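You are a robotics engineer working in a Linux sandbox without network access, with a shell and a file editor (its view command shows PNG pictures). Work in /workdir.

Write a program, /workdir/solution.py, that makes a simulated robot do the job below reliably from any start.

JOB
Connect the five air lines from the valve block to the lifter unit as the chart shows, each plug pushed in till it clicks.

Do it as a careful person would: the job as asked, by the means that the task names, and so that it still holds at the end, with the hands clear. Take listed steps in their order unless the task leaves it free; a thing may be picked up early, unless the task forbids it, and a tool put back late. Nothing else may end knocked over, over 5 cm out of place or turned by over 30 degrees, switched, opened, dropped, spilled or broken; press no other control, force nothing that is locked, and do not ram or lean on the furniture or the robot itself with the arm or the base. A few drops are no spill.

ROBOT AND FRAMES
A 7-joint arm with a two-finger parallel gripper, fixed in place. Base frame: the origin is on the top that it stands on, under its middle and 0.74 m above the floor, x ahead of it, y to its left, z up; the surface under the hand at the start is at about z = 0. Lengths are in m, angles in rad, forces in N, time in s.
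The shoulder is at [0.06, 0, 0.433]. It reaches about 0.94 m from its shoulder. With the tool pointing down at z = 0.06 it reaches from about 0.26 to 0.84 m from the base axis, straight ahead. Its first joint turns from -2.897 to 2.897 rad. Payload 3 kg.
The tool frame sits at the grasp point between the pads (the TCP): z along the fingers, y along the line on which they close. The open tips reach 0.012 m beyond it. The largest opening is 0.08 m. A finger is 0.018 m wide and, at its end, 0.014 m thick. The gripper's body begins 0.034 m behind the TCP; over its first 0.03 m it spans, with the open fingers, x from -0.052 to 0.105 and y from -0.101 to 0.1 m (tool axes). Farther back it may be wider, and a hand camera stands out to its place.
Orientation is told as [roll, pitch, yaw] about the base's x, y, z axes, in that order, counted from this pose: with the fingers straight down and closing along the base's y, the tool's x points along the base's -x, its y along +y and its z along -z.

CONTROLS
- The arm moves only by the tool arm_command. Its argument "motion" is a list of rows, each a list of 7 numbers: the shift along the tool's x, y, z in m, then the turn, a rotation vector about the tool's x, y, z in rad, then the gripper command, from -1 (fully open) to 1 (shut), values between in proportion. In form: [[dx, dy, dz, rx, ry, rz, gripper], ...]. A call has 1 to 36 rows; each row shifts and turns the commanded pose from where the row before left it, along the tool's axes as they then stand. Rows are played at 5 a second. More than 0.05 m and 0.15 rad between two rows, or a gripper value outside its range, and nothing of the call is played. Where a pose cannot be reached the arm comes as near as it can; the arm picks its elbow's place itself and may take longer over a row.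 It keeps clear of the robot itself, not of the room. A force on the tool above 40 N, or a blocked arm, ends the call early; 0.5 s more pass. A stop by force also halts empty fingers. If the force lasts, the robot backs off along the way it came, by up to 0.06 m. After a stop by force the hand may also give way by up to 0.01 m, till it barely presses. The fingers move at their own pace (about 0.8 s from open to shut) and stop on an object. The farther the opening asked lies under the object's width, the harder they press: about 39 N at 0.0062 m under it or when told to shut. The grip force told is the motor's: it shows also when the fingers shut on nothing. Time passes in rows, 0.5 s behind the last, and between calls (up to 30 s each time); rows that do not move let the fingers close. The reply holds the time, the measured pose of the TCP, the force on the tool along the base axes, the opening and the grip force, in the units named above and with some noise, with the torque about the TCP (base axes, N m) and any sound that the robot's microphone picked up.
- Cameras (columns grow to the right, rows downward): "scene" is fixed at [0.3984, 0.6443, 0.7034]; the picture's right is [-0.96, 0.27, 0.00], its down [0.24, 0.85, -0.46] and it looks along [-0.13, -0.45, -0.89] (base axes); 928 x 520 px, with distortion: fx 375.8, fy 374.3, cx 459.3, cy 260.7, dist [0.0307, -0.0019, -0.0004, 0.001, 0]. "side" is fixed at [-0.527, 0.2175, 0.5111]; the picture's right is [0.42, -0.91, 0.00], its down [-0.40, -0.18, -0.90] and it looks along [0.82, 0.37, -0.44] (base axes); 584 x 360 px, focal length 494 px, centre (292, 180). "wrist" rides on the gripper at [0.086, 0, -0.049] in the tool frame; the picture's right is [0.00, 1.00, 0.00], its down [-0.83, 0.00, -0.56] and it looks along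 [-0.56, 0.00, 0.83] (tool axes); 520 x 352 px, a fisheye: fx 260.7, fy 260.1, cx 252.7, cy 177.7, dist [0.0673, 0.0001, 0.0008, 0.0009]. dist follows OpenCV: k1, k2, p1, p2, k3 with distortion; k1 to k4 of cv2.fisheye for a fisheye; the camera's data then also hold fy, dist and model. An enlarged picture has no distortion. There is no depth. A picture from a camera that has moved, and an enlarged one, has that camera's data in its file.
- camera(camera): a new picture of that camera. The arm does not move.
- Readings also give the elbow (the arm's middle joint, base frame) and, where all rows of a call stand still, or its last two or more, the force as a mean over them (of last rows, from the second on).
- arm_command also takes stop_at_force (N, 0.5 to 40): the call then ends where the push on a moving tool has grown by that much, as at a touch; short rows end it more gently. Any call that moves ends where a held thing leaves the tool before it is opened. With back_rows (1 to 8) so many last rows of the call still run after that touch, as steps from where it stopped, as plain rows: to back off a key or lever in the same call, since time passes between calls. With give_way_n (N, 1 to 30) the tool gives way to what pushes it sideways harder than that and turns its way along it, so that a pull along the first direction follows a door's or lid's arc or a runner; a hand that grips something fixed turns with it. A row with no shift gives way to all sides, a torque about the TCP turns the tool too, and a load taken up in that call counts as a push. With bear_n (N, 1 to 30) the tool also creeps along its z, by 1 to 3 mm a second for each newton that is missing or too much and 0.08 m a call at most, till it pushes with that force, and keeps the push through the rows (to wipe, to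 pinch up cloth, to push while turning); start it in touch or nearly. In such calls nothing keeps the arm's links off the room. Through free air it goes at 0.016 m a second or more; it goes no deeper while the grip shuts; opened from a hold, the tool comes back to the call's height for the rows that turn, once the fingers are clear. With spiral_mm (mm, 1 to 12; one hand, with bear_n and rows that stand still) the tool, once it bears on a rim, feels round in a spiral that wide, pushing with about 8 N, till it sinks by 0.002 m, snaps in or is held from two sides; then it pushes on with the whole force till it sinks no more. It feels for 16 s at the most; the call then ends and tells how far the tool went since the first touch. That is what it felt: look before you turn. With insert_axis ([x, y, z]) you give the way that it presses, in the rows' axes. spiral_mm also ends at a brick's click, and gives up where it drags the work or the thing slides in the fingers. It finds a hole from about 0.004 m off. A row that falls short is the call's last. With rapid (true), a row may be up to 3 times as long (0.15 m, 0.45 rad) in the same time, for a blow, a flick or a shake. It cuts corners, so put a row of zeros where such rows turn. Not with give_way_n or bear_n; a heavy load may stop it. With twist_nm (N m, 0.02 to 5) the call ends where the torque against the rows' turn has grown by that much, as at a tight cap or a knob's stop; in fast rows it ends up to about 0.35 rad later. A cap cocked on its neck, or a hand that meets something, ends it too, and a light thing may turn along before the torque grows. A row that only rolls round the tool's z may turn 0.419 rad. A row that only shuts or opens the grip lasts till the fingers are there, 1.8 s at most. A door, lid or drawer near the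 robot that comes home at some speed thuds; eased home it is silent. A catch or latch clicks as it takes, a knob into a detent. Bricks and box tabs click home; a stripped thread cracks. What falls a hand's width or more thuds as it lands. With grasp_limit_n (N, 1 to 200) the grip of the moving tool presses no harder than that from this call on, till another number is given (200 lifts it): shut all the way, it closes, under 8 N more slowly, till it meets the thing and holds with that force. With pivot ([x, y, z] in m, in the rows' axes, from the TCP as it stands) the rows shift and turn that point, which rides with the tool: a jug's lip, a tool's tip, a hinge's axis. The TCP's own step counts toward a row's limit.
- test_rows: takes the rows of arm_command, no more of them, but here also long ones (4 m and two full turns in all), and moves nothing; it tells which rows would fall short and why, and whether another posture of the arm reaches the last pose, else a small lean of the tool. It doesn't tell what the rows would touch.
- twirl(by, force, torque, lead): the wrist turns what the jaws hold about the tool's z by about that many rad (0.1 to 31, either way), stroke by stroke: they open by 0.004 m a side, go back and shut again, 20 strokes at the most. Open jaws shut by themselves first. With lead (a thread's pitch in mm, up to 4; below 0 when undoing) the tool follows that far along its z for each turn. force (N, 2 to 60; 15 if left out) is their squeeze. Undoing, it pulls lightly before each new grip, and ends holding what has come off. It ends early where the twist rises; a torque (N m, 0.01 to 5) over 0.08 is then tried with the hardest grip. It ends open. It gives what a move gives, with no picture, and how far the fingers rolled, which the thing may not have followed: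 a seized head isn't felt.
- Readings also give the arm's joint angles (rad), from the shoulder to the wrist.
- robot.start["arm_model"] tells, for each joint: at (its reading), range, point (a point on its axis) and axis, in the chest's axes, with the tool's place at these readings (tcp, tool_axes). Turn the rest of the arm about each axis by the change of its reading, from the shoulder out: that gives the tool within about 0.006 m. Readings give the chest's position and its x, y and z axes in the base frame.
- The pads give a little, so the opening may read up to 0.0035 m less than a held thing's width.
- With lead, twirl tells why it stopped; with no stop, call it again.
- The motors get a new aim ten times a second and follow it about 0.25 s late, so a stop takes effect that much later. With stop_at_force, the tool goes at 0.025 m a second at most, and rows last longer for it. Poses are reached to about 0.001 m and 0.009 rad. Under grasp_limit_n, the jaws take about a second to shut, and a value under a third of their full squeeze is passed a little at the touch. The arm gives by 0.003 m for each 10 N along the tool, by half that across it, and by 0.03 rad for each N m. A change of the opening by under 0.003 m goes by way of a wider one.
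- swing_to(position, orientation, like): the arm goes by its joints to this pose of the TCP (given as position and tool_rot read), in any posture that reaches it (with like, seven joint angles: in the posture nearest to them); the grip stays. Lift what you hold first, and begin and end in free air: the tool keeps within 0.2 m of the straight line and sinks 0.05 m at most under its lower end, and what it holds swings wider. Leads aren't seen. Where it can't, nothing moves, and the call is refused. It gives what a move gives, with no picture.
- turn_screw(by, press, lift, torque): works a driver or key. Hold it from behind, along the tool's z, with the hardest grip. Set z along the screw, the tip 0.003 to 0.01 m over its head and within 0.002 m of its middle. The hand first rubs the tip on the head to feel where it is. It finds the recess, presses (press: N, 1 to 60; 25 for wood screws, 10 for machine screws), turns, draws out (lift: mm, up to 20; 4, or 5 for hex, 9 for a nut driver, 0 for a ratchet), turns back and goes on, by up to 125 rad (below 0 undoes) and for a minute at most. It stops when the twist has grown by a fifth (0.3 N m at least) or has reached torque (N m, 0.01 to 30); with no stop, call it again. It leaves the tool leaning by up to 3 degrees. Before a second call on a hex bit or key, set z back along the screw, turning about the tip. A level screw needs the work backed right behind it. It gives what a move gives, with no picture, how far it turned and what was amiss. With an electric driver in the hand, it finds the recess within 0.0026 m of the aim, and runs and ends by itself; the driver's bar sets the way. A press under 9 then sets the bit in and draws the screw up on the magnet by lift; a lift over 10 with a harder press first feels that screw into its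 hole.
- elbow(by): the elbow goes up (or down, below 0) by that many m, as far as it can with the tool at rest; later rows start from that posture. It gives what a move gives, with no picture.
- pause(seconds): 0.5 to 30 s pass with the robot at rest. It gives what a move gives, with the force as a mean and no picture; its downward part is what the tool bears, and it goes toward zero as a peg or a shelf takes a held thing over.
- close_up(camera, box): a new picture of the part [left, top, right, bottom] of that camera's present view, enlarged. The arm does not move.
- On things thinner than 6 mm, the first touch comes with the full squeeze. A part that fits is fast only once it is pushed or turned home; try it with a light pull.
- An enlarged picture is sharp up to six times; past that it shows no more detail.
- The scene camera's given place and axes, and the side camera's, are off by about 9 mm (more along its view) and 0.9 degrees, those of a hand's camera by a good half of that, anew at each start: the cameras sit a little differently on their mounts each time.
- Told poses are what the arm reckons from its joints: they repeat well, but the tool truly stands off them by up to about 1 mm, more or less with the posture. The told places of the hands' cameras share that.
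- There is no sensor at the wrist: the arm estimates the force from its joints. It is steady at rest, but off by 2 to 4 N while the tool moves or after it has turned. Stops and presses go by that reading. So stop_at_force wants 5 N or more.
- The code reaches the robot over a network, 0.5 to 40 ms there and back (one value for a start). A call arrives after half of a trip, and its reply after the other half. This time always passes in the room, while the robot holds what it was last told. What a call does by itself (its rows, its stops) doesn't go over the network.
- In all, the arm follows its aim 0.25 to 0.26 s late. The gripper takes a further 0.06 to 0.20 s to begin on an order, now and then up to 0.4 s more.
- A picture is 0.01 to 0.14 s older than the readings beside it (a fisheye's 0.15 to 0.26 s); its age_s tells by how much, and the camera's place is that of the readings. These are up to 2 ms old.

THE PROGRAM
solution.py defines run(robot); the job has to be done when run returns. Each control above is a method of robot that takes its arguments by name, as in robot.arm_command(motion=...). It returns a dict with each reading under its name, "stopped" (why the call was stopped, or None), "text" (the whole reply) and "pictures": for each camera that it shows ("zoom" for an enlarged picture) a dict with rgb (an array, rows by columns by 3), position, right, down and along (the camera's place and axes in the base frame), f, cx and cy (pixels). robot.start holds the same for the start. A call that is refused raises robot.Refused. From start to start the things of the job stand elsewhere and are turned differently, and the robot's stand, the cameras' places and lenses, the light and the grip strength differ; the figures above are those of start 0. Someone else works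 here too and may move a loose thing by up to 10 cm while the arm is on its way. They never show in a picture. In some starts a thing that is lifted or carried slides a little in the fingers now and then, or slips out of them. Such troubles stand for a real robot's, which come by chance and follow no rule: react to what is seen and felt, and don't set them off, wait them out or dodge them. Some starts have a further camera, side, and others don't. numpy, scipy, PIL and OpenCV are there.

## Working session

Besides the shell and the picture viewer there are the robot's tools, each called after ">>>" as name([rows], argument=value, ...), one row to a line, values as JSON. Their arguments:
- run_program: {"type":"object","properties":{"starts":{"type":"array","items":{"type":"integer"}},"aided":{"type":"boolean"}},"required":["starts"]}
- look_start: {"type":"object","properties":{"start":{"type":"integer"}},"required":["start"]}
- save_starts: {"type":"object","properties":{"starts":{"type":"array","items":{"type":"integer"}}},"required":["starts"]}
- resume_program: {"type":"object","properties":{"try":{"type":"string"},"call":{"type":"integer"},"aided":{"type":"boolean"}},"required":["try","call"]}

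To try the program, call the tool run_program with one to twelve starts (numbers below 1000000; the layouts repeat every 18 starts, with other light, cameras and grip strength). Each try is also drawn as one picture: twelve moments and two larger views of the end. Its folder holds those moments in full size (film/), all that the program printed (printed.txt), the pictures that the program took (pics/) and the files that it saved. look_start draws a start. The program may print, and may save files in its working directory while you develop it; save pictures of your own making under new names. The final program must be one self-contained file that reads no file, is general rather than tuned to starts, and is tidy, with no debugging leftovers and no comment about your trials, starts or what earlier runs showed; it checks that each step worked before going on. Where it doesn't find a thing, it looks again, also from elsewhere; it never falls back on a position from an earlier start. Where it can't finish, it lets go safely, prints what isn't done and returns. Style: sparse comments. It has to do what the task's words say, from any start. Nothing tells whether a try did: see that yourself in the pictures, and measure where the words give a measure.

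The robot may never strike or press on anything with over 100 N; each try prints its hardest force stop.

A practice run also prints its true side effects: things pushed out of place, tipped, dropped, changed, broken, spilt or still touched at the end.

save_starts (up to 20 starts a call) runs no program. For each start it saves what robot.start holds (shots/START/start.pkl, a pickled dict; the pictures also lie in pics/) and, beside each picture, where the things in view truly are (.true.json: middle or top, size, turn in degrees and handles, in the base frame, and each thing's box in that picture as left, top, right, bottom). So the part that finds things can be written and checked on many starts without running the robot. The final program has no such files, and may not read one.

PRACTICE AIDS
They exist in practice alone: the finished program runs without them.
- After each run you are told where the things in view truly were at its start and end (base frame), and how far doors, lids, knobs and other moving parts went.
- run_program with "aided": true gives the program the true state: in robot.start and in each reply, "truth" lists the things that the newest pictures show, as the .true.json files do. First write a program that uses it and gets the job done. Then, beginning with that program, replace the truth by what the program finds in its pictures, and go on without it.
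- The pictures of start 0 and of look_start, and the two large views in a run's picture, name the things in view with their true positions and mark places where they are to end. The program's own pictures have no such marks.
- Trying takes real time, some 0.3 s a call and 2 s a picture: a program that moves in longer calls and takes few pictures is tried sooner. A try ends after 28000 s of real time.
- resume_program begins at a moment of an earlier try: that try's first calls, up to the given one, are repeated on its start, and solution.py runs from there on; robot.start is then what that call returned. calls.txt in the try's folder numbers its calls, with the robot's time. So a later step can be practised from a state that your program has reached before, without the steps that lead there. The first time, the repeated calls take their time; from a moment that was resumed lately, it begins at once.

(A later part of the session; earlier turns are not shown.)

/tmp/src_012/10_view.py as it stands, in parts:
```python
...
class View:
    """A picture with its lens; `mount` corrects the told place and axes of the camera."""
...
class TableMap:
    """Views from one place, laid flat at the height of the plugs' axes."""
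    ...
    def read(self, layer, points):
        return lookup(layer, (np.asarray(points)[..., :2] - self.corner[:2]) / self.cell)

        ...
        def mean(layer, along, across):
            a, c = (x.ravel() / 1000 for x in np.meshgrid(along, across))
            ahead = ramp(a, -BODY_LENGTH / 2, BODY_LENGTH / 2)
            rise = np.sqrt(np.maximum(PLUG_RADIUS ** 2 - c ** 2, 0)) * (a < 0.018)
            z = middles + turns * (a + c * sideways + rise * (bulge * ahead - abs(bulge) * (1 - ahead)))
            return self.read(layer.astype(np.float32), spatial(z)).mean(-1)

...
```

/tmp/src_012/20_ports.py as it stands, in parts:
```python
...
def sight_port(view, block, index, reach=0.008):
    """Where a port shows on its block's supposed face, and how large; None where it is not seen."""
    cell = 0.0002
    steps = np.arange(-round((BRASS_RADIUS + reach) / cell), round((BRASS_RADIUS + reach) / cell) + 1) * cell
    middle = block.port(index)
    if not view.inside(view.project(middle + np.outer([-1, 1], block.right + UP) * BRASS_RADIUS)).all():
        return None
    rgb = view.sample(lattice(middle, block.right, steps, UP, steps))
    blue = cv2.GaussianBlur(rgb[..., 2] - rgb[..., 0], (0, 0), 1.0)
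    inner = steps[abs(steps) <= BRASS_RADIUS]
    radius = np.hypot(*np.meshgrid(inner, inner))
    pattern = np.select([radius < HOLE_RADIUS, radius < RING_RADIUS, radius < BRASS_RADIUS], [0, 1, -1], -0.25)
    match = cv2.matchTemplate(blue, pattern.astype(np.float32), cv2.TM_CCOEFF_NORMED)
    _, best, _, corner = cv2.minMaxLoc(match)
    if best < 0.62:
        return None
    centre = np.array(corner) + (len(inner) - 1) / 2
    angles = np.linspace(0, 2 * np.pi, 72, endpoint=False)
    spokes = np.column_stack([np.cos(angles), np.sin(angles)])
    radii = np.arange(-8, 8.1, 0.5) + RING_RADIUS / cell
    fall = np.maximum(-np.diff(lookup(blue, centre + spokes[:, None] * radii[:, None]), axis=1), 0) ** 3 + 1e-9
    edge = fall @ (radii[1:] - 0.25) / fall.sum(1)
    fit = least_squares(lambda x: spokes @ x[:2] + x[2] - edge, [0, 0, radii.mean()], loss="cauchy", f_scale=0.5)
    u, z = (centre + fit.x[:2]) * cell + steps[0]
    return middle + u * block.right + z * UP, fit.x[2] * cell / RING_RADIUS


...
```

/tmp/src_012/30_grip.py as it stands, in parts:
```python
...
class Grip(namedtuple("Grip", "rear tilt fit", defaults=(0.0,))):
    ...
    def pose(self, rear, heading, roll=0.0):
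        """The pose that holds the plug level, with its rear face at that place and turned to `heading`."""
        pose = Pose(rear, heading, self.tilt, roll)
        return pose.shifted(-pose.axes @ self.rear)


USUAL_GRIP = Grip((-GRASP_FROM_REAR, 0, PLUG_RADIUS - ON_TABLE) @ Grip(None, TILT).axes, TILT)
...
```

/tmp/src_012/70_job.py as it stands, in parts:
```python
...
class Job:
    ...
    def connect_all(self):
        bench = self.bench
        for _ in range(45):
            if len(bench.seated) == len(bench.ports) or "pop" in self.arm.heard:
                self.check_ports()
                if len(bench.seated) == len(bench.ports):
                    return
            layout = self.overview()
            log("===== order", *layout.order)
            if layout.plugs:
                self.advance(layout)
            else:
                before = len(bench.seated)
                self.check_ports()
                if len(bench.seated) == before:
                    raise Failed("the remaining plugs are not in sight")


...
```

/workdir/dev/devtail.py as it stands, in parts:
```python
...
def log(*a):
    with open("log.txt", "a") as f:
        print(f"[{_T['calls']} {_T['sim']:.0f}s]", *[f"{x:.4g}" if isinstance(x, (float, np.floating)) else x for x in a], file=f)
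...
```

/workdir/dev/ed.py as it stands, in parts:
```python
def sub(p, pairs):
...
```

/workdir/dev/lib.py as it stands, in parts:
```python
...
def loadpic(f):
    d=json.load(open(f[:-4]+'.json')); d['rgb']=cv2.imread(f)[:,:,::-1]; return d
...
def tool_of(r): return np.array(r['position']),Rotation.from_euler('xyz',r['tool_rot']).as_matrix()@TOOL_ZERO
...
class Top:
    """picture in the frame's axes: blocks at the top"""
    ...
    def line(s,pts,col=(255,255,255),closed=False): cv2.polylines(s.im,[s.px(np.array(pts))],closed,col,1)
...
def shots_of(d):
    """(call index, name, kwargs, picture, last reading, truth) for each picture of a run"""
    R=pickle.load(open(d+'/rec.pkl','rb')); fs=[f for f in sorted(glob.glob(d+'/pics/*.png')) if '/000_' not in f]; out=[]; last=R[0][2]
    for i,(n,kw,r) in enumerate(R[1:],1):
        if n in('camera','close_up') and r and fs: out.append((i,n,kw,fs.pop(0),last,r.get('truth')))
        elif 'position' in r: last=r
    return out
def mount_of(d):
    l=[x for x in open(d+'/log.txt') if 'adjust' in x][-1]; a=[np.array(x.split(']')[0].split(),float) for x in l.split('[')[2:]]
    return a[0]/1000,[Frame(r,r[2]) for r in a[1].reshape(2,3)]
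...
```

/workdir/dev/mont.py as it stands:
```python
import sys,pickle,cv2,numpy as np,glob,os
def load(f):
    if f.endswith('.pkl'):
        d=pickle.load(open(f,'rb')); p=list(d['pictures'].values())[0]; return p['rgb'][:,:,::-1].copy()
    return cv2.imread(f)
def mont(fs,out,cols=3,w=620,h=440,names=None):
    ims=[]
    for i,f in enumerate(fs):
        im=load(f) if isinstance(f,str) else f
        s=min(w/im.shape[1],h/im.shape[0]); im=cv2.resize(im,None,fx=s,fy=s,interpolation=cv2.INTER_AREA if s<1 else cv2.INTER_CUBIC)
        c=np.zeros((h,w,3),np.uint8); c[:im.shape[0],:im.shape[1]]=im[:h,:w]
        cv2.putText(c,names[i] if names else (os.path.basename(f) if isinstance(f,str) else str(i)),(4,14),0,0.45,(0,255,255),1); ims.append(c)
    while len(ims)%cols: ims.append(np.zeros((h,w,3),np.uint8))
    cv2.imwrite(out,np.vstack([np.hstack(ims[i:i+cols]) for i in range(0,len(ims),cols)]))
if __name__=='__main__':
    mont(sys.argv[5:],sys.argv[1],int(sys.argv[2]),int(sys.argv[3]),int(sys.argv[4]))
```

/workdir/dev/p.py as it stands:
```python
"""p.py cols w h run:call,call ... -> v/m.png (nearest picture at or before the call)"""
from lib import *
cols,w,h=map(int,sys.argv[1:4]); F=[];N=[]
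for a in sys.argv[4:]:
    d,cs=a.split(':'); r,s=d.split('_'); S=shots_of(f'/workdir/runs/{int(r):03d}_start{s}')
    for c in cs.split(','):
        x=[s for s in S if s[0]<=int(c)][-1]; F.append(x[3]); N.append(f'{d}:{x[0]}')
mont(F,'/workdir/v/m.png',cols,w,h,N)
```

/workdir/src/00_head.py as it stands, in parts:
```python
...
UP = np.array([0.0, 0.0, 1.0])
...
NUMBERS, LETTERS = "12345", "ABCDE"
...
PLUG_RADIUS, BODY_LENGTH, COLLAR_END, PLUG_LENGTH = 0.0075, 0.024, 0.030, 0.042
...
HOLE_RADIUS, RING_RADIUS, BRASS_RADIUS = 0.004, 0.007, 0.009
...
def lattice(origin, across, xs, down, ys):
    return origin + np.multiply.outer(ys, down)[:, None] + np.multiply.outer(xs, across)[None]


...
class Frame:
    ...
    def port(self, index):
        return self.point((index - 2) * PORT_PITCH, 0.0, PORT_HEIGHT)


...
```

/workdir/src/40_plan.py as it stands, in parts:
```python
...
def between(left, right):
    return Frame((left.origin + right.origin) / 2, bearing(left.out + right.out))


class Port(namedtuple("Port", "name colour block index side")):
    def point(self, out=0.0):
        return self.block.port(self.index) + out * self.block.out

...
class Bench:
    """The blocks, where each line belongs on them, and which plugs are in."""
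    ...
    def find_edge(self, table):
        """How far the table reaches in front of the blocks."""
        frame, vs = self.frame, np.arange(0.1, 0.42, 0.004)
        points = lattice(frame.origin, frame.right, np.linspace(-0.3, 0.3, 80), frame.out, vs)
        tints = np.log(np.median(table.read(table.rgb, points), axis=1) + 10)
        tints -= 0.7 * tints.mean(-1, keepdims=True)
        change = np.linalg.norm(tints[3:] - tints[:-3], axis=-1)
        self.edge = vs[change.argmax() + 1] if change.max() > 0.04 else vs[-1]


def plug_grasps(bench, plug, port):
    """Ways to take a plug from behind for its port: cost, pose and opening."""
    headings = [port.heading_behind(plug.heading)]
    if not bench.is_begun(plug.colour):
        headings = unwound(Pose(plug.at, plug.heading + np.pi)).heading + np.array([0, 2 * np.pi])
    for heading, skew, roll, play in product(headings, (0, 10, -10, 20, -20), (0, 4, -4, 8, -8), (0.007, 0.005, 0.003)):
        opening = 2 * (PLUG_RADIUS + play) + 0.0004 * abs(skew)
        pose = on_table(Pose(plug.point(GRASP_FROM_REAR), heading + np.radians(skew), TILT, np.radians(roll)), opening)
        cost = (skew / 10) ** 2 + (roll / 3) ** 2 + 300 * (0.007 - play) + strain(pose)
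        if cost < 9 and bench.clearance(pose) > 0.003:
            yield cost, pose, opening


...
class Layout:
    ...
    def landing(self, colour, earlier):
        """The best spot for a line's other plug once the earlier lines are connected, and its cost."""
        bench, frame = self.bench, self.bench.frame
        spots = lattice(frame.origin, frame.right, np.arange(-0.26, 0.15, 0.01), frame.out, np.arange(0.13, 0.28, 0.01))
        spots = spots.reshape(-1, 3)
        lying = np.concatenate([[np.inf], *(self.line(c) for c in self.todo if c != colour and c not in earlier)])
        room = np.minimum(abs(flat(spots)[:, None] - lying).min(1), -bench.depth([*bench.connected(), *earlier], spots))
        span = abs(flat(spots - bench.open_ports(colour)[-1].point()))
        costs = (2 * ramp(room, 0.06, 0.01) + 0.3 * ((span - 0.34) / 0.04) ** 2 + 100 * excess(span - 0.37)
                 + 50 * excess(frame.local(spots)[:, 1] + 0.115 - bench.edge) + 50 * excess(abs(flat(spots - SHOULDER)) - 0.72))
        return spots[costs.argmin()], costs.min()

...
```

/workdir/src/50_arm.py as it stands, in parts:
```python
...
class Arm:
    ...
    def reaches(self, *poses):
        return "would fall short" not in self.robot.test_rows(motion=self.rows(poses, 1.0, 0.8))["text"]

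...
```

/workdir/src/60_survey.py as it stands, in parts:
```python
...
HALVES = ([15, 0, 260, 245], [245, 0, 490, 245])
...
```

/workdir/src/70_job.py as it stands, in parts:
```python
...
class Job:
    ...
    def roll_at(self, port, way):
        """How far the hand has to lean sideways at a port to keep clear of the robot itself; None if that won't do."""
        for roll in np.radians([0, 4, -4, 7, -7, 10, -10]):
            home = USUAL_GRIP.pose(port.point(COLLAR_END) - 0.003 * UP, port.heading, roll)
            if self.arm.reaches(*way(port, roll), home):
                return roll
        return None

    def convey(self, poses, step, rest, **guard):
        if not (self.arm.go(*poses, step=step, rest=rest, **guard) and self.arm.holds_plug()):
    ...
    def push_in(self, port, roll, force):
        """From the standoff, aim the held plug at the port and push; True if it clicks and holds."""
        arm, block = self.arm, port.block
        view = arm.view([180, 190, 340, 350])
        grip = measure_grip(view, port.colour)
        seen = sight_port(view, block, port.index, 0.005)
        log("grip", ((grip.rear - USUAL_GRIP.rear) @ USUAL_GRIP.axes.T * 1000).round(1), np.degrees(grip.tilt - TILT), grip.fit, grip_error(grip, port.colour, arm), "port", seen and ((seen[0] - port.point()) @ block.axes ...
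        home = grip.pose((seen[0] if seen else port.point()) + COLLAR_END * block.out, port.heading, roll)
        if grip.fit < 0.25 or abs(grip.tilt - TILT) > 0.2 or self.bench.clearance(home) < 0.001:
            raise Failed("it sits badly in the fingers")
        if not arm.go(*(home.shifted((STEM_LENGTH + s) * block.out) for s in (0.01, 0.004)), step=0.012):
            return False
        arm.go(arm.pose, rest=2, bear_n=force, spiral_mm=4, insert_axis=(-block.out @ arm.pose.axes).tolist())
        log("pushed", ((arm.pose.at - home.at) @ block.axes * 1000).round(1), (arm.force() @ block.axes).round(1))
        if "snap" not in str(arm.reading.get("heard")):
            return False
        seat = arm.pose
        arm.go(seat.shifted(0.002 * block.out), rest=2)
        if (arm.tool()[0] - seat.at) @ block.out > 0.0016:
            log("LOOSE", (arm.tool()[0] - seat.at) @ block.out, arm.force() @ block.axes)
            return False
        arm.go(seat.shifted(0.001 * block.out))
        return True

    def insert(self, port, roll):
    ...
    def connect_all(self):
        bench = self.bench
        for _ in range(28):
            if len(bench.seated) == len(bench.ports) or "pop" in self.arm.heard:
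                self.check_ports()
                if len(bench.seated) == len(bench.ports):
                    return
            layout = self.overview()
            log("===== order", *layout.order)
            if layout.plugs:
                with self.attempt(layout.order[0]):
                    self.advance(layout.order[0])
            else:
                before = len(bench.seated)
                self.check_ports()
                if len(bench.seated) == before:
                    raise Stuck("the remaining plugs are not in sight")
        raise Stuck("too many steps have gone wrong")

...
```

```bash
cd /workdir && ls dev && cat dev/build.py dev/devtail.py dev/s.py dev/ed.py dev/o.py dev/t8.py dev/res.py; ls; ls runs* | head -50
```

```text
ba0.py
base0.py
blocks.pkl
build.py
cam0.py
devtail.py
ed.py
ikm.py
k2.py
k3.py
k4.py
kin.py
lib.py
mont.py
o.py
p.py
q.py
r.py
res.py
s.py
sh.py
t1.py
t10.py
t11.py
t12.py
t2.py
t3.py
t4.py
t5.py
t6.py
t7.py
t8.py
t9.py
x1.py
x2.py
x3.py
x4.py
x5.py
x6.py
xr.py
import glob,sys
src=''.join(open(f).read() for f in sorted(glob.glob('/workdir/src/[0-9]*.py')))
src+=open('/workdir/dev/devtail.py').read()
for f in sys.argv[1:]: src+=open(f).read()
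open('/workdir/solution.py','w').write(src)
compile(src,'solution.py','exec')


import pickle, time, traceback
np.set_printoptions(precision=3, suppress=True, linewidth=200)
_LOG = []
_T = {"sim": 0.0, "calls": 0, "t0": time.time(), "rec": []}
def log(*a):
    with open("log.txt", "a") as f:
        print(f"[{_T['calls']} {_T['sim']:.0f}s]", *[f"{x:.4g}" if isinstance(x, (float, np.floating)) else x for x in a], file=f)
def truth_near(name, at):
    T = [t for r in _T["rec"][-1:] for t in r[2].get("truth") or [] if t["name"] == name]
    return min(T, key=lambda t: np.linalg.norm(np.array(t["centre"]) - at)) if T else None
def plug_error(p):
    t = truth_near(p.colour + " plug", p.at)
    return "" if not t else f"err {(Frame(p.at, p.heading).local(np.array(t['centre']) - 0.009 * level(p.heading)) * 1000).round(1)} {np.degrees(wrap(2 * (np.radians(t['yaw'] + 90) - p.heading)) / 2):.1f} {t['tilt']}"
def grip_error(g, colour, arm):
    at, ax = arm.tool(); t = truth_near(colour + " plug", at)
    return "" if not t else f"err {(USUAL_GRIP.axes @ (g.rear + 0.021 * g.axes[0] - (t['centre'] - at) @ ax) * 1000).round(1)} {np.degrees(np.arccos(-(ax @ g.axes[0])[2])) - t['tilt']:.1f}"
class Spy:
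    def __init__(self, robot):
        self.robot = robot; self.start = robot.start; self.Refused = robot.Refused
        self.keep("start", {}, robot.start)
    def keep(self, name, kw, r):
        d = {k: v for k, v in r.items() if k != "pictures"}
        d["pictures"] = {c: {k: v for k, v in p.items() if k != "rgb"} for c, p in r.get("pictures", {}).items()}
        _T["rec"].append((name, kw, d))
    def __getattr__(self, name):
        def call(**kw):
            _T["calls"] += 1
            try:
                r = getattr(self.robot, name)(**kw)
            except self.Refused as e:
                log("REFUSED", name, e); _T["rec"].append((name, kw, {})); raise
            _T["sim"] = r.get("time", _T["sim"])
            self.keep(name, kw, r)
            if name not in ("camera", "close_up", "test_rows"):
                extra = [l for l in r["text"].split("\n") if l.split(":")[0] not in ("time", "position", "tool_rot", "ft_force", "mean force", "moment", "width", "grip_force", "joint angles", "elbow", "chest position", "chest axes") and not l.startswith(("joints allow", "stops so far", "hardest press"))]
                if extra: log("   >", " | ".join(x.split("; the commanded")[0][:150] for x in extra))
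            return r
        return call
def spied(inner):
    def wrapped(robot):
        try:
            inner(Spy(robot))
        except Exception:
            log(traceback.format_exc()); raise
        finally:
            pickle.dump(_T["rec"], open("rec.pkl", "wb"))
            log("real s", time.time() - _T["t0"])
    return wrapped
if "run" in globals(): run = spied(run)
"""s.py run [starts] : condensed logs"""
import sys,glob,re
for d in sorted(glob.glob(f'/workdir/runs/{int(sys.argv[1]):03d}_start*')):
    s=d.split('start')[1]
    if len(sys.argv)>2 and s not in sys.argv[2:]: continue
    out=[]; last=''
    for l in open(d+'/log.txt'):
        g=re.match(r'\[(\d+) (\d+)s\] +(.*)',l)
        if not g: out.append(l[:110]); continue
        c,t,x=g.groups()
        if x.startswith('====='):
            o=''.join({'black':'k'}.get(w,w[0]) for w in x.split()[2:])
            if not last.endswith(o): out.append('<'+o+'>')
            last=o
        elif x.startswith('connect'): out.append(f'{c}:'+x.split()[1][:3]+x.split()[2])
        elif x.startswith('clear'): out.append(f'{c}:clear')
        elif x.startswith('shift'): out.append('~'+x.split()[1][:3]+('^' if 'True' in x else ''))
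        elif x.startswith('BLOCKED'): out.append('B('+x.split()[-1]+')')
        elif x.startswith('MISSING'): out.append('M')
        elif x[:4].isupper() and x[:2].isalpha(): out.append(f'**{c}:{x.replace('FAILED ','').replace('the fingers ','')[:40]}**')
        elif x.startswith('>'):
            if 'heard: snap' in x and 'pop' not in x: out.append('ok')
            elif 'approached as far as the arm can: row 1' not in x or len(x)>70: out.append(f'[{c}:'+x[2:].replace('stopped in row','').replace('the force on the tool','F').replace('(the readings are from after the stop)','').replace('out of reach, approached as far as the arm can','OOR')[:70]+']')
        elif x.startswith('real'): out.append(f'END {t}s {x}')
    t=' '.join(out); print('==',s,t if len(t)<1100 else t[:1000]+' ... '+t[-60:])
def sub(p, pairs):
    p='/workdir/src/'+p; s=open(p).read()
    for a,b in pairs:
        if isinstance(a,tuple):
            i=s.index(a[0]); j=s.index(a[1],i) if a[1] else len(s); s=s[:i]+b+s[j:]
        else:
            assert s.count(a)==1,(p,a,s.count(a)); s=s.replace(a,b)
    open(p,'w').write(s)
"""o.py cols run:call,call|all -> overview maps"""
from lib import *
cols=int(sys.argv[1]); F=[];N=[]
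for a in sys.argv[2:]:
    dd,cs=a.split(':'); r,s=dd.split('_'); d=f'/workdir/runs/{int(r):03d}_start{s}'; S=shots_of(d); M,B=mount_of(d); f=between(*B)
    O=[(a,b) for a,b in zip(S,S[1:]) if a[2].get('box')==HALVES[0] and a[0]>12]
    if cs!='all': O=[[o for o in O if o[0][0]<=int(c)][-1] for c in cs.split(',')]
    for o in O:
        m=TableMap([View(loadpic(x[3]),M,tool_of(x[4])) for x in o],f.point(0,0.2),0.5,0.0015)
        F.append(Top(m,f,0.76/(1400//cols),0.38,-0.02,0.42).im); N.append(f'{dd}:{o[1][0]}')
mont(F,'/workdir/v/m.png',cols,F[0].shape[1],F[0].shape[0],N)
"""t8.py run:call[:colour index] ... planner pictures"""
from lib import *
import lib,re
CH={'red': ('1', 'B'), 'blue': ('2', 'A'), 'yellow': ('3', 'D'), 'black': ('4', 'E'), 'green': ('5', 'C')}
def state(dd,c):
    r,s=dd.split('_'); d=f'/workdir/runs/{int(r):03d}_start{s}'; S=shots_of(d); M,B=mount_of(d); f=between(*B)
    O=[(a,b) for a,b in zip(S,S[1:]) if a[2].get('box')==HALVES[0] and a[0]>12]; o=([o for o in O if o[0][0]<=int(c)] or O[:1])[-1]
    m=TableMap([View(loadpic(x[3]),M,tool_of(x[4])) for x in o],f.point(0,0.2),0.5,0.0013,B)
    bench=Bench(B,[list(NUMBERS),list(LETTERS)],CH); bench.find_edge(m)
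    for l in open(d+'/log.txt'):
        g=re.match(r'\[(\d+) ',l)
        if g and int(g[1])>o[0][0]: break
        if '] connect' in l: name=l.split()[-1]
        if 'heard: snap' in l: bench.seated|={p for p in bench.ports if p.name==name}
    L=Layout(bench,m,0.55); L.choose_order(Counter()); return L
if __name__=='__main__':
  ims=[];N=[]
  for a in sys.argv[1:]:
    dd,c,*w=a.split(':'); t=time.time(); L=state(dd,c); bench=L.bench; f=bench.frame; t1=time.time()
    T=Top(L.table,f,0.00165,0.38,-0.02,0.42); col=L.order[0]
    focus=max(L.foreign(col),key=lambda p:bench.depth([col],p.at),default=None)
    if w: focus=sorted(L.loose[w[0]],key=lambda p:f.local(p.at)[0])[int(w[1])]
    elif focus is None or bench.depth([col],focus.at)<-ARC_MARGIN: focus=L.ends(col)[0]
    Mv=[m for m in L.moves(focus,[])[:60] if min(bench.clearance(m.pose),bench.clearance(m.goal))>0.004]; T.plug(focus)
    m=Mv[0]; T.line([m.pose.at,m.goal.at]); cv2.circle(T.im,tuple(T.px(m.pose.at)),4,(255,255,255)); T.line([m.goal.at-0.015*level(m.goal.heading),m.goal.at+0.015*level(m.goal.heading)],(255,0,255))
    print(a,round(m.cost,1),m.colour,m.lifted,np.degrees([wrist_turn(m.pose),m.goal.heading-m.pose.heading]).round(),'t %.1f %.1f'%(t1-t,time.time()-t1))
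    ims.append(T.im);N.append(a+' '+' '.join(c[:3] for c in L.order))
  mont(ims,'../v/m.png',3,461,267,N)
"""res.py run_start [cycles] -> dev/xr.py for resume_program"""
from lib import *
r,s=sys.argv[1].split('_'); M,B=mount_of(f'/workdir/runs/{int(r):03d}_start{s}')
open('/workdir/dev/xr.py','w').write(f'''
def _survey(self):
    r = self.arm.robot; r.start = dict(r.start, pictures=r.camera(camera="wrist")["pictures"])
    self.arm.mount = np.array({M.tolist()}); B = np.array({[[*map(float,b.origin[:2]),b.heading] for b in B]})
    log("adjust 0 rms mm 0 mount", self.arm.mount * 1000, B.ravel())
    self.bench = Bench([Frame(b, b[2]) for b in B], [list(NUMBERS), list(LETTERS)], {{'red': ('1', 'B'), 'blue': ('2', 'A'), 'yellow': ('3', 'D'), 'black': ('4', 'E'), 'green': ('5', 'C')}})
    self.bench.seated = {{p for p, x in self.inspect().items() if x is not None}}
    for _ in range(8): self.arm.reaches(self.arm.pose)
Job.survey = _survey
_adv = Job.advance; _n = [0]
def _advance(self, *a):
    _n[0] += 1
    if _n[0] > {int((sys.argv+[99])[2])}: raise Stuck("enough")
    return _adv(self, *a)
Job.advance = _advance
''')
dev
pics
runs
shots
solution.py
src
start0
v
002_start7
003_start7
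004_start7
005_start7
006_start7
007_start7
008_start10
008_start11
008_start17
008_start9
009_start0
009_start11
010_start1
010_start2
010_start3
010_start4
010_start5
010_start6
010_start8
010_start9
011_start0
011_start1
011_start11
011_start3
012_start0
012_start11
012_start3
012_start4
013_start0
013_start3
014_start12
014_start13
014_start14
014_start15
014_start16
014_start7
015_start0
015_start11
015_start13
015_start4
016_start4
```

```bash
cd /workdir/dev && cat lib.py && cat > e1.py <<'EOF'
from lib import *
import glob
CH={'red': ('1', 'B'), 'blue': ('2', 'A'), 'yellow': ('3', 'D'), 'black': ('4', 'E'), 'green': ('5', 'C')}
for d in sorted(glob.glob('/workdir/runs/01[0-9]_start*')):
    try:
        S=shots_of(d); M,B=mount_of(d); f=between(*B)
    except Exception as e: continue
    O=[(a,b) for a,b in zip(S,S[1:]) if a[2].get('box')==HALVES[0] and a[0]>12]
    es=[]
    for o in O[:2]+O[-1:]:
        m=TableMap([View(loadpic(x[3]),M,tool_of(x[4])) for x in o],f.point(0,0.2),0.5,0.002,B)
        b=Bench(B,[list(NUMBERS),list(LETTERS)],CH); b.find_edge(m); es.append(round(b.edge,3))
    print(d[14:],es)
EOF
python e1.py 2>&1 | tr '\n' ' '
```

```text
import glob,json,pickle,os,sys,time
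for _f in sorted(glob.glob('/workdir/src/[0-9]*.py')): exec(compile(open(_f).read(),_f,'exec'))
from mont import mont
def loadpic(f):
    d=json.load(open(f[:-4]+'.json')); d['rgb']=cv2.imread(f)[:,:,::-1]; return d
def truth_plugs(s):
    seen={}
    for f in glob.glob(f'/workdir/shots/{s%18}/pics/*.true.json'):
        for t in json.load(open(f))['things']:
            if 'plug' in t['name']: seen[(t['name'],tuple(t['centre']))]=t
    out=[]
    for t in seen.values():
        h=np.radians(t['yaw']+90)
        if s%18==10 and 'black' in t['name']: h+=np.pi
        out.append(Plug(t['name'].split()[0],np.array(t['centre'])-0.009*level(h),wrap(h),1))
    return out
def tool_of(r): return np.array(r['position']),Rotation.from_euler('xyz',r['tool_rot']).as_matrix()@TOOL_ZERO
def draw_map(m,plugs,up=1):
    im=(m.rgb*(0.4+0.6*m.seen[...,None])).astype(np.uint8)[:,:,::-1].copy()
    im=cv2.resize(im,None,fx=up,fy=up)
    px=lambda p: tuple(int(x) for x in (((p-m.corner)[:2]/m.cell+0.5)*up))
    for p in plugs:
        d=level(p.heading); n=level(p.heading+np.pi/2)
        cv2.polylines(im,[np.array([px(p.at+a*d+b*n) for a,b in [(-.012,-.009),(.012,-.009),(.03,0),(.012,.009),(-.012,.009)]])],True,(255,255,0),1)
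    im=im[::-1].copy()
    for p in plugs:
        x,y=px(p.at); cv2.putText(im,f'{p.colour[:3]}{p.score:.2f}',(x+8,im.shape[0]-y),0,0.35,(255,255,255),1)
    return im
def log(*a): pass
np.set_printoptions(precision=3,suppress=True,linewidth=200)
def survey(d):
    S=pickle.load(open(d+'/survey.pkl','rb')); B=[Frame(*b) for b in S['blocks']]
    f=Frame((B[0].origin+B[1].origin)/2,bearing(B[0].out+B[1].out))
    return B,f,[View(p,S['mount'],t) for p,t in S['over']],[View(p,S['mount'],t) for p,t in S['chart']]
class Top:
    """picture in the frame's axes: blocks at the top"""
    def __init__(s,m,f,cell=0.002,U=0.42,V0=-0.03,V1=0.45):
        s.f,s.cell,s.U,s.V0=f,cell,U,V0
        P=lattice(f.point(0,0),f.right,np.arange(-U,U,cell),f.out,np.arange(V0,V1,cell))
        s.im=(m.read(m.rgb,P)*(0.5+0.5*m.read(m.seen.astype(np.float32),P)[...,None])).astype(np.uint8)[:,:,::-1].copy()
    def px(s,p):
        q=s.f.local(p); return np.round(np.stack([(q[...,0]+s.U),(q[...,1]-s.V0)],-1)/s.cell).astype(np.int32)
    def line(s,pts,col=(255,255,255),closed=False): cv2.polylines(s.im,[s.px(np.array(pts))],closed,col,1)
    def plug(s,p):
        d=level(p.heading); n=level(p.heading+np.pi/2)
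        s.line([p.at+a*d+b*n for a,b in [(-.012,-.01),(.012,-.01),(.03,0),(.012,.01),(-.012,.01)]],(255,255,0),True)
        cv2.putText(s.im,f'{p.score*100:.0f}',tuple(s.px(p.at)+(6,0)),0,0.33,(255,255,255),1)
def shots_of(d):
    """(call index, name, kwargs, picture, last reading, truth) for each picture of a run"""
    R=pickle.load(open(d+'/rec.pkl','rb')); fs=[f for f in sorted(glob.glob(d+'/pics/*.png')) if '/000_' not in f]; out=[]; last=R[0][2]
    for i,(n,kw,r) in enumerate(R[1:],1):
        if n in('camera','close_up') and r and fs: out.append((i,n,kw,fs.pop(0),last,r.get('truth')))
        elif 'position' in r: last=r
    return out
def mount_of(d):
    l=[x for x in open(d+'/log.txt') if 'adjust' in x][-1]; a=[np.array(x.split(']')[0].split(),float) for x in l.split('[')[2:]]
    return a[0]/1000,[Frame(r,r[2]) for r in a[1].reshape(2,3)]
def held(pattern):
    out=[]
    for d in sorted(glob.glob(pattern)):
        M,B=mount_of(d)
        for i,n,kw,f,last,T in shots_of(d):
            if n=='close_up' and 0.01<last['width']<0.018 and T:
                at,ax=tool_of(last); P=[t for t in T if 'plug' in t['name'] and np.linalg.norm(t['centre']-at)<0.03]
                if P: t=min(P,key=lambda t:np.linalg.norm(t['centre']-at)); out.append((f,View(loadpic(f),M,(at,ax)),t['name'].split()[0],t))
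    return out
010_start1 [np.float64(0.332), np.float64(0.332)] 010_start2 [np.float64(0.328), np.float64(0.328)] 010_start3 [np.float64(0.332), np.float64(0.332)] 010_start4 [np.float64(0.332), np.float64(0.332)] 010_start5 [np.float64(0.332), np.float64(0.332)] 010_start8 [np.float64(0.328), np.float64(0.328)] 010_start9 [np.float64(0.328), np.float64(0.328)] 011_start0 [np.float64(0.328), np.float64(0.336), np.float64(0.332)] 011_start1 [np.float64(0.332), np.float64(0.336), np.float64(0.332)] 011_start11 [np.float64(0.336), np.float64(0.332), np.float64(0.328)] 011_start3 [np.float64(0.328), np.float64(0.336), np.float64(0.332)] 012_start0 [np.float64(0.408), np.float64(0.408), np.float64(0.408)] 012_start11 [np.float64(0.328), np.float64(0.328), np.float64(0.408)] 012_start3 [np.float64(0.408), np.float64(0.408), np.float64(0.408)] 012_start4 [np.float64(0.332), np.float64(0.332), np.float64(0.408)] 013_start0 [np.float64(0.408), np.float64(0.408), np.float64(0.12)] 013_start3 [np.float64(0.408), np.float64(0.336), np.float64(0.408)] 014_start12 [np.float64(0.408), np.float64(0.408)] 014_start13 [np.float64(0.408), np.float64(0.408)] 014_start14 [] 014_start15 [] 014_start16 [np.float64(0.408), np.float64(0.408)] 014_start7 [np.float64(0.408), np.float64(0.356), np.float64(0.356)] 015_start0 [np.float64(0.4), np.float64(0.4), np.float64(0.4)] 015_start11 [np.float64(0.404), np.float64(0.404), np.float64(0.404)] 015_start13 [np.float64(0.4), np.float64(0.396), np.float64(0.396)] 015_start4 [np.float64(0.408), np.float64(0.408), np.float64(0.408)] 016_start4 [np.float64(0.408), np.float64(0.408), np.float64(0.408)] 
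```

```bash
cd /workdir/dev && cat > e2.py <<'EOF'
from lib import *
import glob
F=[];N=[]
for dd in sys.argv[1:]:
    d='/workdir/runs/'+dd
    S=shots_of(d); M,B=mount_of(d); f=between(*B)
    O=[(a,b) for a,b in zip(S,S[1:]) if a[2].get('box')==HALVES[0] and a[0]>12]
    m=TableMap([View(loadpic(x[3]),M,tool_of(x[4])) for x in O[0]],f.point(0,0.2),0.5,0.002,B)
    T=Top(m,f,0.0022,0.5,-0.02,0.5); T.line([f.point(-0.5,0.335),f.point(-0.45,0.335)]); F.append(T.im);N.append(dd)
mont(F,'/workdir/v/m.png',3,F[0].shape[1],F[0].shape[0],N)
EOF
python e2.py 015_start0 015_start11 015_start13 015_start4 014_start7 014_start16
```

```text
(no output)
```

View /workdir/v/m.png

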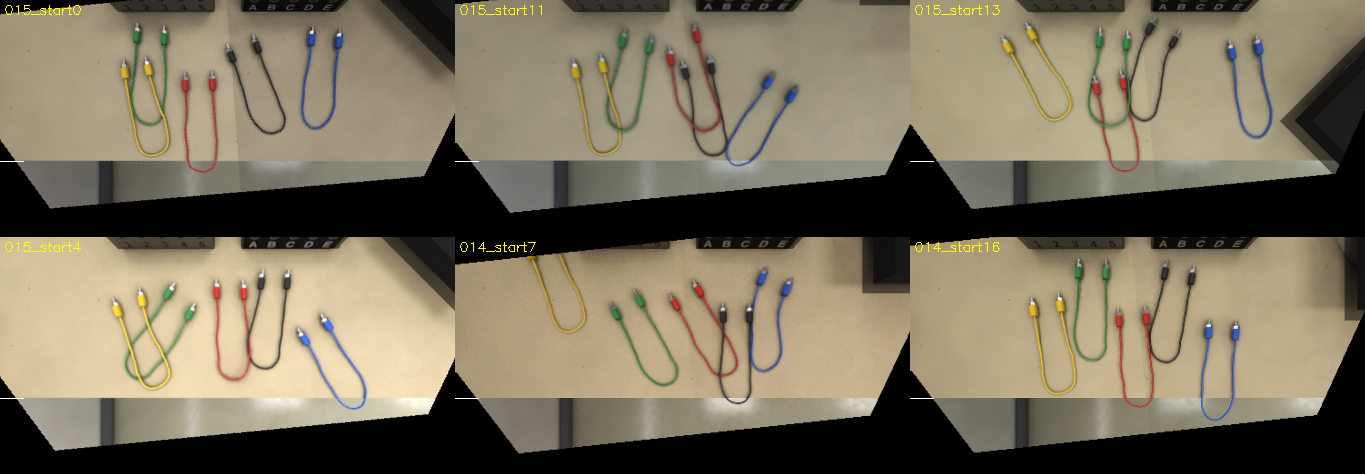

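```bash
cd /workdir/dev && cat > /tmp/e.py <<'EOF'
import sys; sys.path.insert(0,'/workdir/dev')
from ed import sub
sub('40_plan.py',[(('        frame, vs = self.frame, np.arange(0.1, 0.42, 0.004)','\n\n\ndef plug_grasps'),
'''        frame, vs = self.frame, np.arange(0.2, 0.42, 0.002)
        points = lattice(frame.origin, frame.right, np.linspace(-0.4, 0.3, 200), frame.out, vs)
        tints = np.log(table.read(table.rgb, points) + 10)
        tints -= 0.7 * tints.mean(-1, keepdims=True)
        seen = table.read(table.seen.astype(np.float32), points) > 0.99
        change = np.median(np.linalg.norm(tints[4:] - tints[:-4], axis=-1) * (seen[4:] & seen[:-4]), axis=1)
        log("edge", vs[change.argmax() + 2], change.max(), np.median(change))
        self.edge = vs[change.argmax() + 2] if change.max() > 1.5 * np.median(change) else vs[-1]''')])
EOF
python /tmp/e.py; sed -i 's/^import glob$/import glob\ndef log(*a): print(np.round(a[1:],3),end=" ")\nimport lib; lib.log=log/; s/O\[:2\]+O\[-1:\]/O[:1]/; s/print(d\[14:\],es)/print(d[14:])/' e1.py; python e1.py 2>&1 | tr '\n' ';'
```

```text
[0.334 0.168 0.008] 010_start1;[0.334 0.19  0.007] 010_start2;[0.334 0.175 0.008] 010_start3;[0.336 0.181 0.007] 010_start4;[0.334 0.184 0.013] 010_start5;[0.336 0.179 0.009] 010_start8;[0.336 0.18  0.008] 010_start9;[0.332 0.186 0.008] 011_start0;[0.334 0.167 0.008] 011_start1;[0.334 0.176 0.007] 011_start11;[0.332 0.171 0.008] 011_start3;[0.332 0.186 0.008] 012_start0;[0.332 0.178 0.007] 012_start11;[0.332 0.174 0.007] 012_start3;[0.334 0.169 0.007] 012_start4;[0.332 0.184 0.008] 013_start0;[0.334 0.176 0.007] 013_start3;[0.332 0.164 0.006] 014_start12;[0.334 0.188 0.006] 014_start13;014_start14;014_start15;[0.336 0.199 0.007] 014_start16;[0.332 0.189 0.012] 014_start7;[0.334 0.183 0.008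] 015_start0;[0.332 0.178 0.007] 015_start11;[0.332 0.181 0.006] 015_start13;[0.334 0.166 0.007] 015_start4;[0.334 0.17  0.007] 016_start4;
```

```bash
cd /workdir/dev && sed -i 's/if change.max() > 1.5 \* np.median(change) else/if change.max() > 0.04 else/' ../src/40_plan.py && cat > ld.py <<'EOF'
import glob,re,sys,numpy as np
rows=[]
for r in sys.argv[1:]:
  for d in sorted(glob.glob(f'/workdir/runs/{int(r):03d}_start*')):
    L=None
    for l in open(d+'/log.txt'):
        if '] connect' in l: col=l.split()[-2]
        if '] landing' in l: L=np.array(l.split('[')[2].split(']')[0].split(),float); c=float(l.split()[-1])
        if 'FAILED' in l: L=None
        if L is not None and f'plug {col}' in l:
            p=np.array(l.split('[')[2].split(']')[0].split(),float); a=float(l.split(']')[2].split()[0])
            print(d[14:].replace('start',''),col[:3],L[:2],round(c,1),(p-L[:2]).round(3),round(a)); rows.append([*(p-L[:2]),a]); L=None
rows=np.array(rows); print(rows.mean(0),rows.std(0),rows.max(0))
EOF
python ld.py 13 14 15 16
```

```text
015_0 bla [0.04 0.28] 0.0 [0.013 0.016] 108
015_0 yel [0.04 0.28] 0.2 [ 0.027 -0.043] 106
015_0 gre [-0.17  0.15] 0.0 [ 0.031 -0.002] 85
015_0 red [-0.21  0.15] 0.0 [0.102 0.029] 98
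015_0 blu [-0.22  0.2 ] 0.0 [ 0.015 -0.009] 89
015_11 red [-0.05  0.28] 0.1 [ 0.032 -0.008] 109
015_11 bla [0.01 0.27] 0.0 [0.091 0.006] 130
015_11 gre [-0.07  0.27] 0.0 [ 0.019 -0.017] 103
015_11 yel [-0.1  0.2] 0.0 [0.047 0.019] 98
015_11 blu [-0.22  0.2 ] 0.0 [ 0.061 -0.001] 81
015_13 bla [0.06 0.28] 0.1 [-0.066 -0.008] 101
015_13 gre [0.06 0.28] 0.5 [-0.076  0.007] 108
015_13 yel [-0.15  0.13] 0.0 [ 0.047 -0.035] 66
015_13 red [-0.21  0.15] 0.0 [ 0.017 -0.018] 78
015_13 blu [-0.25  0.15] 0.0 [0.093 0.005] 84
015_4 red [-0.06  0.28] 0.1 [ 0.018 -0.038] 98
015_4 yel [-0.03  0.27] 0.0 [ 0.001 -0.028] 97
015_4 gre [-0.14  0.2 ] 0.0 [0.012 0.015] 97
015_4 blu [-0.22  0.2 ] 0.0 [ 0.018 -0.023] 85
016_4 yel [-0.03  0.27] 0.0 [ 0.058 -0.011] 110
[ 2.80000e-02 -7.20000e-03  9.65645e+01] [ 0.04349713  0.01941031 13.93587259] [1.020e-01 2.900e-02 1.299e+02]
```

```bash
cd /workdir && python dev/s.py 16; grep -h "grip \|pushed\|> " runs/016_start4/log.txt | cut -c1-230 | head -20; grep -h "grip " runs/015_start*/log.txt | sed 's/err.*port/port/' | cut -c1-150
```

```text
== 4 <kygb> 17:blaE B(plug) ~bla^ 35:blaE B(plug) ~bla^ 52:blaE [67:OOR: row 3 (row 3: the arm would meet the robot's body; short by 0.0 m] **67:NO CLICK** [71:OOR: row 3 (row 3: the arm would meet the robot's body; short by 0.0 m] **71:NO CLICK** [75:OOR: row 3 (row 3: the arm would meet the robot's body; short by 0.0 m] **75:NO CLICK** **76:black it did not click** <ykgb> 84:yelD ok END 336s real s 442.4
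[65 243s] grip [-2.6 -1.5 -1.3] 0.08165 0.5383  port [0.7 0.  0.7] roll 0
[67 254s]    > out of reach, approached as far as the arm can: row 3 (row 3: the arm would meet the robot's body; short by 0.0 m and 0.0 rad) | the tool went since the first touch: [0.0025, -0.0025, -0.0002]
[67 254s] pushed [-0.1  3.5  0.2] [-1.   6.4 -4.2]
[69 256s] grip [-2.3 -1.2 -1.3] 1.191 0.5413  port [ 0.3 -0.   0.3] roll 0
[71 267s]    > out of reach, approached as far as the arm can: row 3 (row 3: the arm would meet the robot's body; short by 0.0 m and 0.0 rad) | the tool went since the first touch: [0.0025, -0.0027, 0.0003]
[71 267s] pushed [ 0.1  3.6 -0. ] [-0.4  6.6 -2.2]
[73 269s] grip [-2.7 -1.3 -1.1] 1.178 0.5573  port [ 0.3 -0.   0.4] roll 0
[75 280s]    > out of reach, approached as far as the arm can: row 3 (row 3: the arm would meet the robot's body; short by 0.0 m and 0.0 rad) | the tool went since the first touch: [0.0041, -0.004, 0.0008]
[75 280s] pushed [-0.1  1.7  0.3] [-1.2  6.2 -3.6]
[95 319s] grip [ 2.3 -1.2 -1.7] -2.413 0.6161  port [ 0.2 -0.   0.2] roll 0
[97 325s]    > the tool went since the first touch: [0.0069, -0.0098, 0.0005] | heard: snap | stopped in row 3: it sank and bears again, or is held from two sides
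[97 325s] pushed [ 0.  -1.7  0. ] [-1.8  7.  -0.2]
[37 48s] grip [ 0.3  0.7 -0.2] 0.5118 0.5895 port [-0.   0.   0.2] roll 0
[56 85s] grip [ 1.7  0.6 -1. ] 0.06003 0.5821 port [-0.1  0.   0.3] roll 0
[77 121s] grip [ 0.   0.5 -0.8] 0.7289 0.6285 port [0.  0.  0.4] roll 0
[96 151s] grip [ 3.1  0.9 -0.5] 0.2071 0.5821 port [-0.1 -0.   0.4] roll 0
[132 206s] grip [-0.7  0.6 -1. ] 0.8338 0.5478 port [ 0.  -0.   0.5] roll 0
[151 234s] grip [1.1 0.8 4.2] 9.655 0.4661 port [-0.1  0.   0.5] roll 0
[172 272s] grip [-1.4  0.8  0.1] 0.6171 0.6085 port [ 0.1 -0.   0.4] roll 0
[191 300s] grip [ 0.3  0.9 -0.8] 0.8941 0.5821 port [0.2 0.  0.3] roll 0
[250 401s] grip [ 0.8  0.7 -1. ] 0.434 0.5933 port [-0.1 -0.   0.3] roll 0
[269 430s] grip [ 1.5  1.1 -0.5] 0.3411 0.5634 port [0.1 0.  0.4] roll 0
[32 47s] grip [ 0.8 -1.6 -0.7] -0.07761 0.6019 port [-0.2  0.   0.1] roll 0
[52 78s] grip [ 0.5 -1.5 -1.8] 0.4483 0.5691 port [-0.4  0.   0.8] roll 0
[74 118s] grip [-1.  -1.6 -0.7] 0.1334 0.5685 port [-0.  -0.  -0.1] roll 0
[109 173s] grip [ 2.2 -1.8 -2.8] -4.992 0.5721 port [-0.2  0.   0.4] roll 0
[145 249s] grip [-0.7 -1.4 -1.3] 0.2663 0.5385 port [-0.3 -0.  -0.1] roll 0
[164 281s] grip [ 3.1 -1.6 -0.9] -0.7612 0.4496 port [-0.3  0.   0.4] roll 0
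[186 318s] grip [ 2.  -1.6 -2.2] -0.8417 0.6251 port [-0.3  0.  -0.1] roll 0
[209 352s] grip [ 4.1 -1.4 -1. ] -0.2524 0.5795 port [-0.2  0.   0.6] roll 0
[232 405s] grip [ 2.6 -1.5 -3.3] -7.683 0.5707 port [-0.4 -0.   0.5] roll 0
[254 458s] grip [-0.6 -1.6  1.1] 2.477 0.5722 port [-0.4 -0.   0.4] roll 0
[273 488s] grip [ 0.7 -1.6 -1.2] 0.3697 0.5564 port [-0.3 -0.   0.5] roll 0
[32 47s] grip [ 3.3 -2.2 -1.5] -0.2467 0.4536 port None roll 0
[66 101s] grip [ 3.6 -2.4 -0.1] -0.1198 0.6576 port None roll 0
[104 162s] grip [-2.1 -2.3 -0.7] 0.2012 0.5339 port None roll 0
[138 217s] grip [ 2.1 -2.4 -0.6] 0.3763 0.5109 port None roll 0
[160 258s] grip [ 0.4 -2.3 -2.2] -0.3143 0.6415 port None roll 0
[179 285s] grip [ 0.5 -2.4 -2.2] -0.7418 0.6238 port None roll 0
[216 345s] grip [-0.5 -2.5 -0. ] 0.1083 0.6103 port None roll 0
[235 375s] grip [ 2.2 -2.4 -1.5] -1.864 0.5832 port [0.4 0.  0.1] roll 0
[285 456s] grip [ 2.8 -2.  -0.8] -0.437 0.5498 port None roll 0
[304 486s] grip [ 2.5 -2.3 -0.4] -0.2122 0.5828 port None roll 0
[39 55s] grip [ 0.2 -1.4 -1.7] -3.121 0.5887 port [ 0.4  0.  -0.1] roll 0
[58 84s] grip [-0.2 -1.1 -0.7] -0.1182 0.5975 port [ 0.1  0.  -0.3] roll 0
[192 336s] grip [ 2.1 -1.6 -1.4] -0.1542 0.6291 port [0.5 0.  0.2] roll 0
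[219 372s] grip [ 3.8 -1.4 -3.6] -5.014 0.585 port [ 0.1 -0.   0.1] roll 0
[250 428s] grip [ 0.8 -1.3 -1.7] -0.09573 0.489 port [ 0.4 -0.   0.2] roll 0
[277 463s] grip [ 1.8 -1.5 -0.2] -0.3002 0.5021 port [ 0.2 -0.   0.3] roll 0
[306 508s] grip [ 5.3 -1.2 -2.6] -2.835 0.5324 port [0.3 0.  0.2] roll 0
[333 542s] grip [ 1.  -1.5 -1.9] 0.8329 0.5511 port [ 0.4  0.  -0.1] roll 0
```

```bash
cd /workdir/dev && python p.py 4 330 330 15_13:32,235 15_0:37 15_11:32
```

```text
(no output)
```

View /workdir/v/m.png

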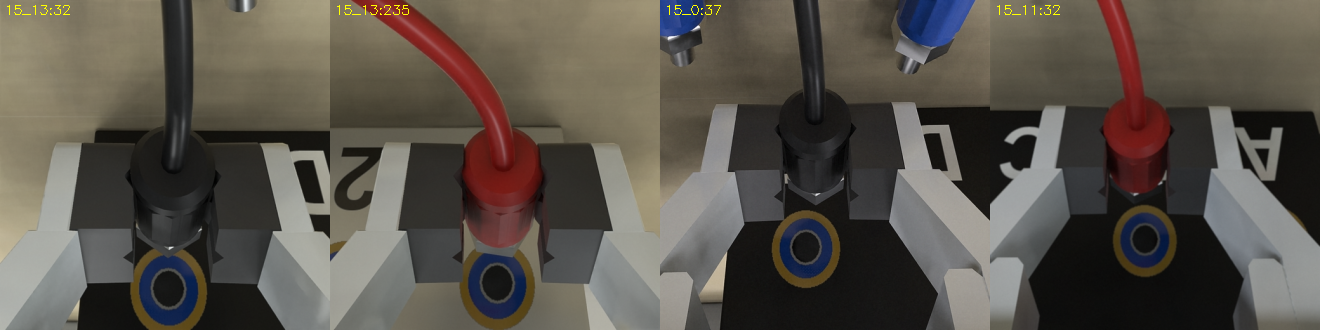

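```bash
cd /workdir/dev && cat > /tmp/e.py <<'EOF'
import sys; sys.path.insert(0,'/workdir/dev')
from ed import sub
sub('20_ports.py',[('block.right + UP) * BRASS_RADIUS','block.right + UP) * RING_RADIUS')])
sub('40_plan.py',[('+ 0.115 - bench.edge','+ 0.095 - bench.edge')])
sub('70_job.py',[(('        for roll in np.radians([0, 4, -4, 7, -7, 10, -10]):','        return None\n\n    def convey'),
'''        for spare, roll in product((0.012, 0.004), np.radians([0, 4, -4, 7, -7, 10, -10])):
            home = USUAL_GRIP.pose(port.point(COLLAR_END - spare) - 0.004 * UP, port.heading, roll)
            if self.arm.reaches(*way(port, roll), home):
                return roll
'''),('range(28)','range(45)'),('[180, 190, 340, 350]','[180, 192, 340, 352]')])
EOF
python /tmp/e.py; python - <<'EOF'
import pickle,glob,numpy as np
for f in sorted(glob.glob('/workdir/shots/*/start.pkl')):
    p=pickle.load(open(f,'rb'))['pictures']['wrist']; print(f.split('/')[3],p['rgb'].shape[:2],round(p['f']),round(p['cx']),round(p['cy']),p.get('model'),end=' | ')
EOF
```

```text
0 (352, 520) 261 253 178 fisheye | 1 (352, 520) 261 253 178 fisheye | 10 (352, 520) 261 253 178 fisheye | 11 (352, 520) 261 253 178 fisheye | 12 (352, 520) 261 253 178 fisheye | 13 (352, 520) 261 253 178 fisheye | 14 (352, 520) 261 253 178 fisheye | 15 (352, 520) 261 253 178 fisheye | 16 (352, 520) 261 253 178 fisheye | 17 (352, 520) 261 253 178 fisheye | 18 (352, 520) 261 253 178 fisheye | 19 (352, 520) 261 253 178 fisheye | 2 (352, 520) 261 253 178 fisheye | 3 (352, 520) 261 253 178 fisheye | 4 (352, 520) 261 253 178 fisheye | 5 (352, 520) 261 253 178 fisheye | 6 (352, 520) 261 253 178 fisheye | 7 (352, 520) 261 253 178 fisheye | 8 (352, 520) 261 253 178 fisheye | 9 (352, 520) 261 253 178 fisheye | 
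```

```bash
cd /workdir && python dev/build.py
```

```text
(no output)
```

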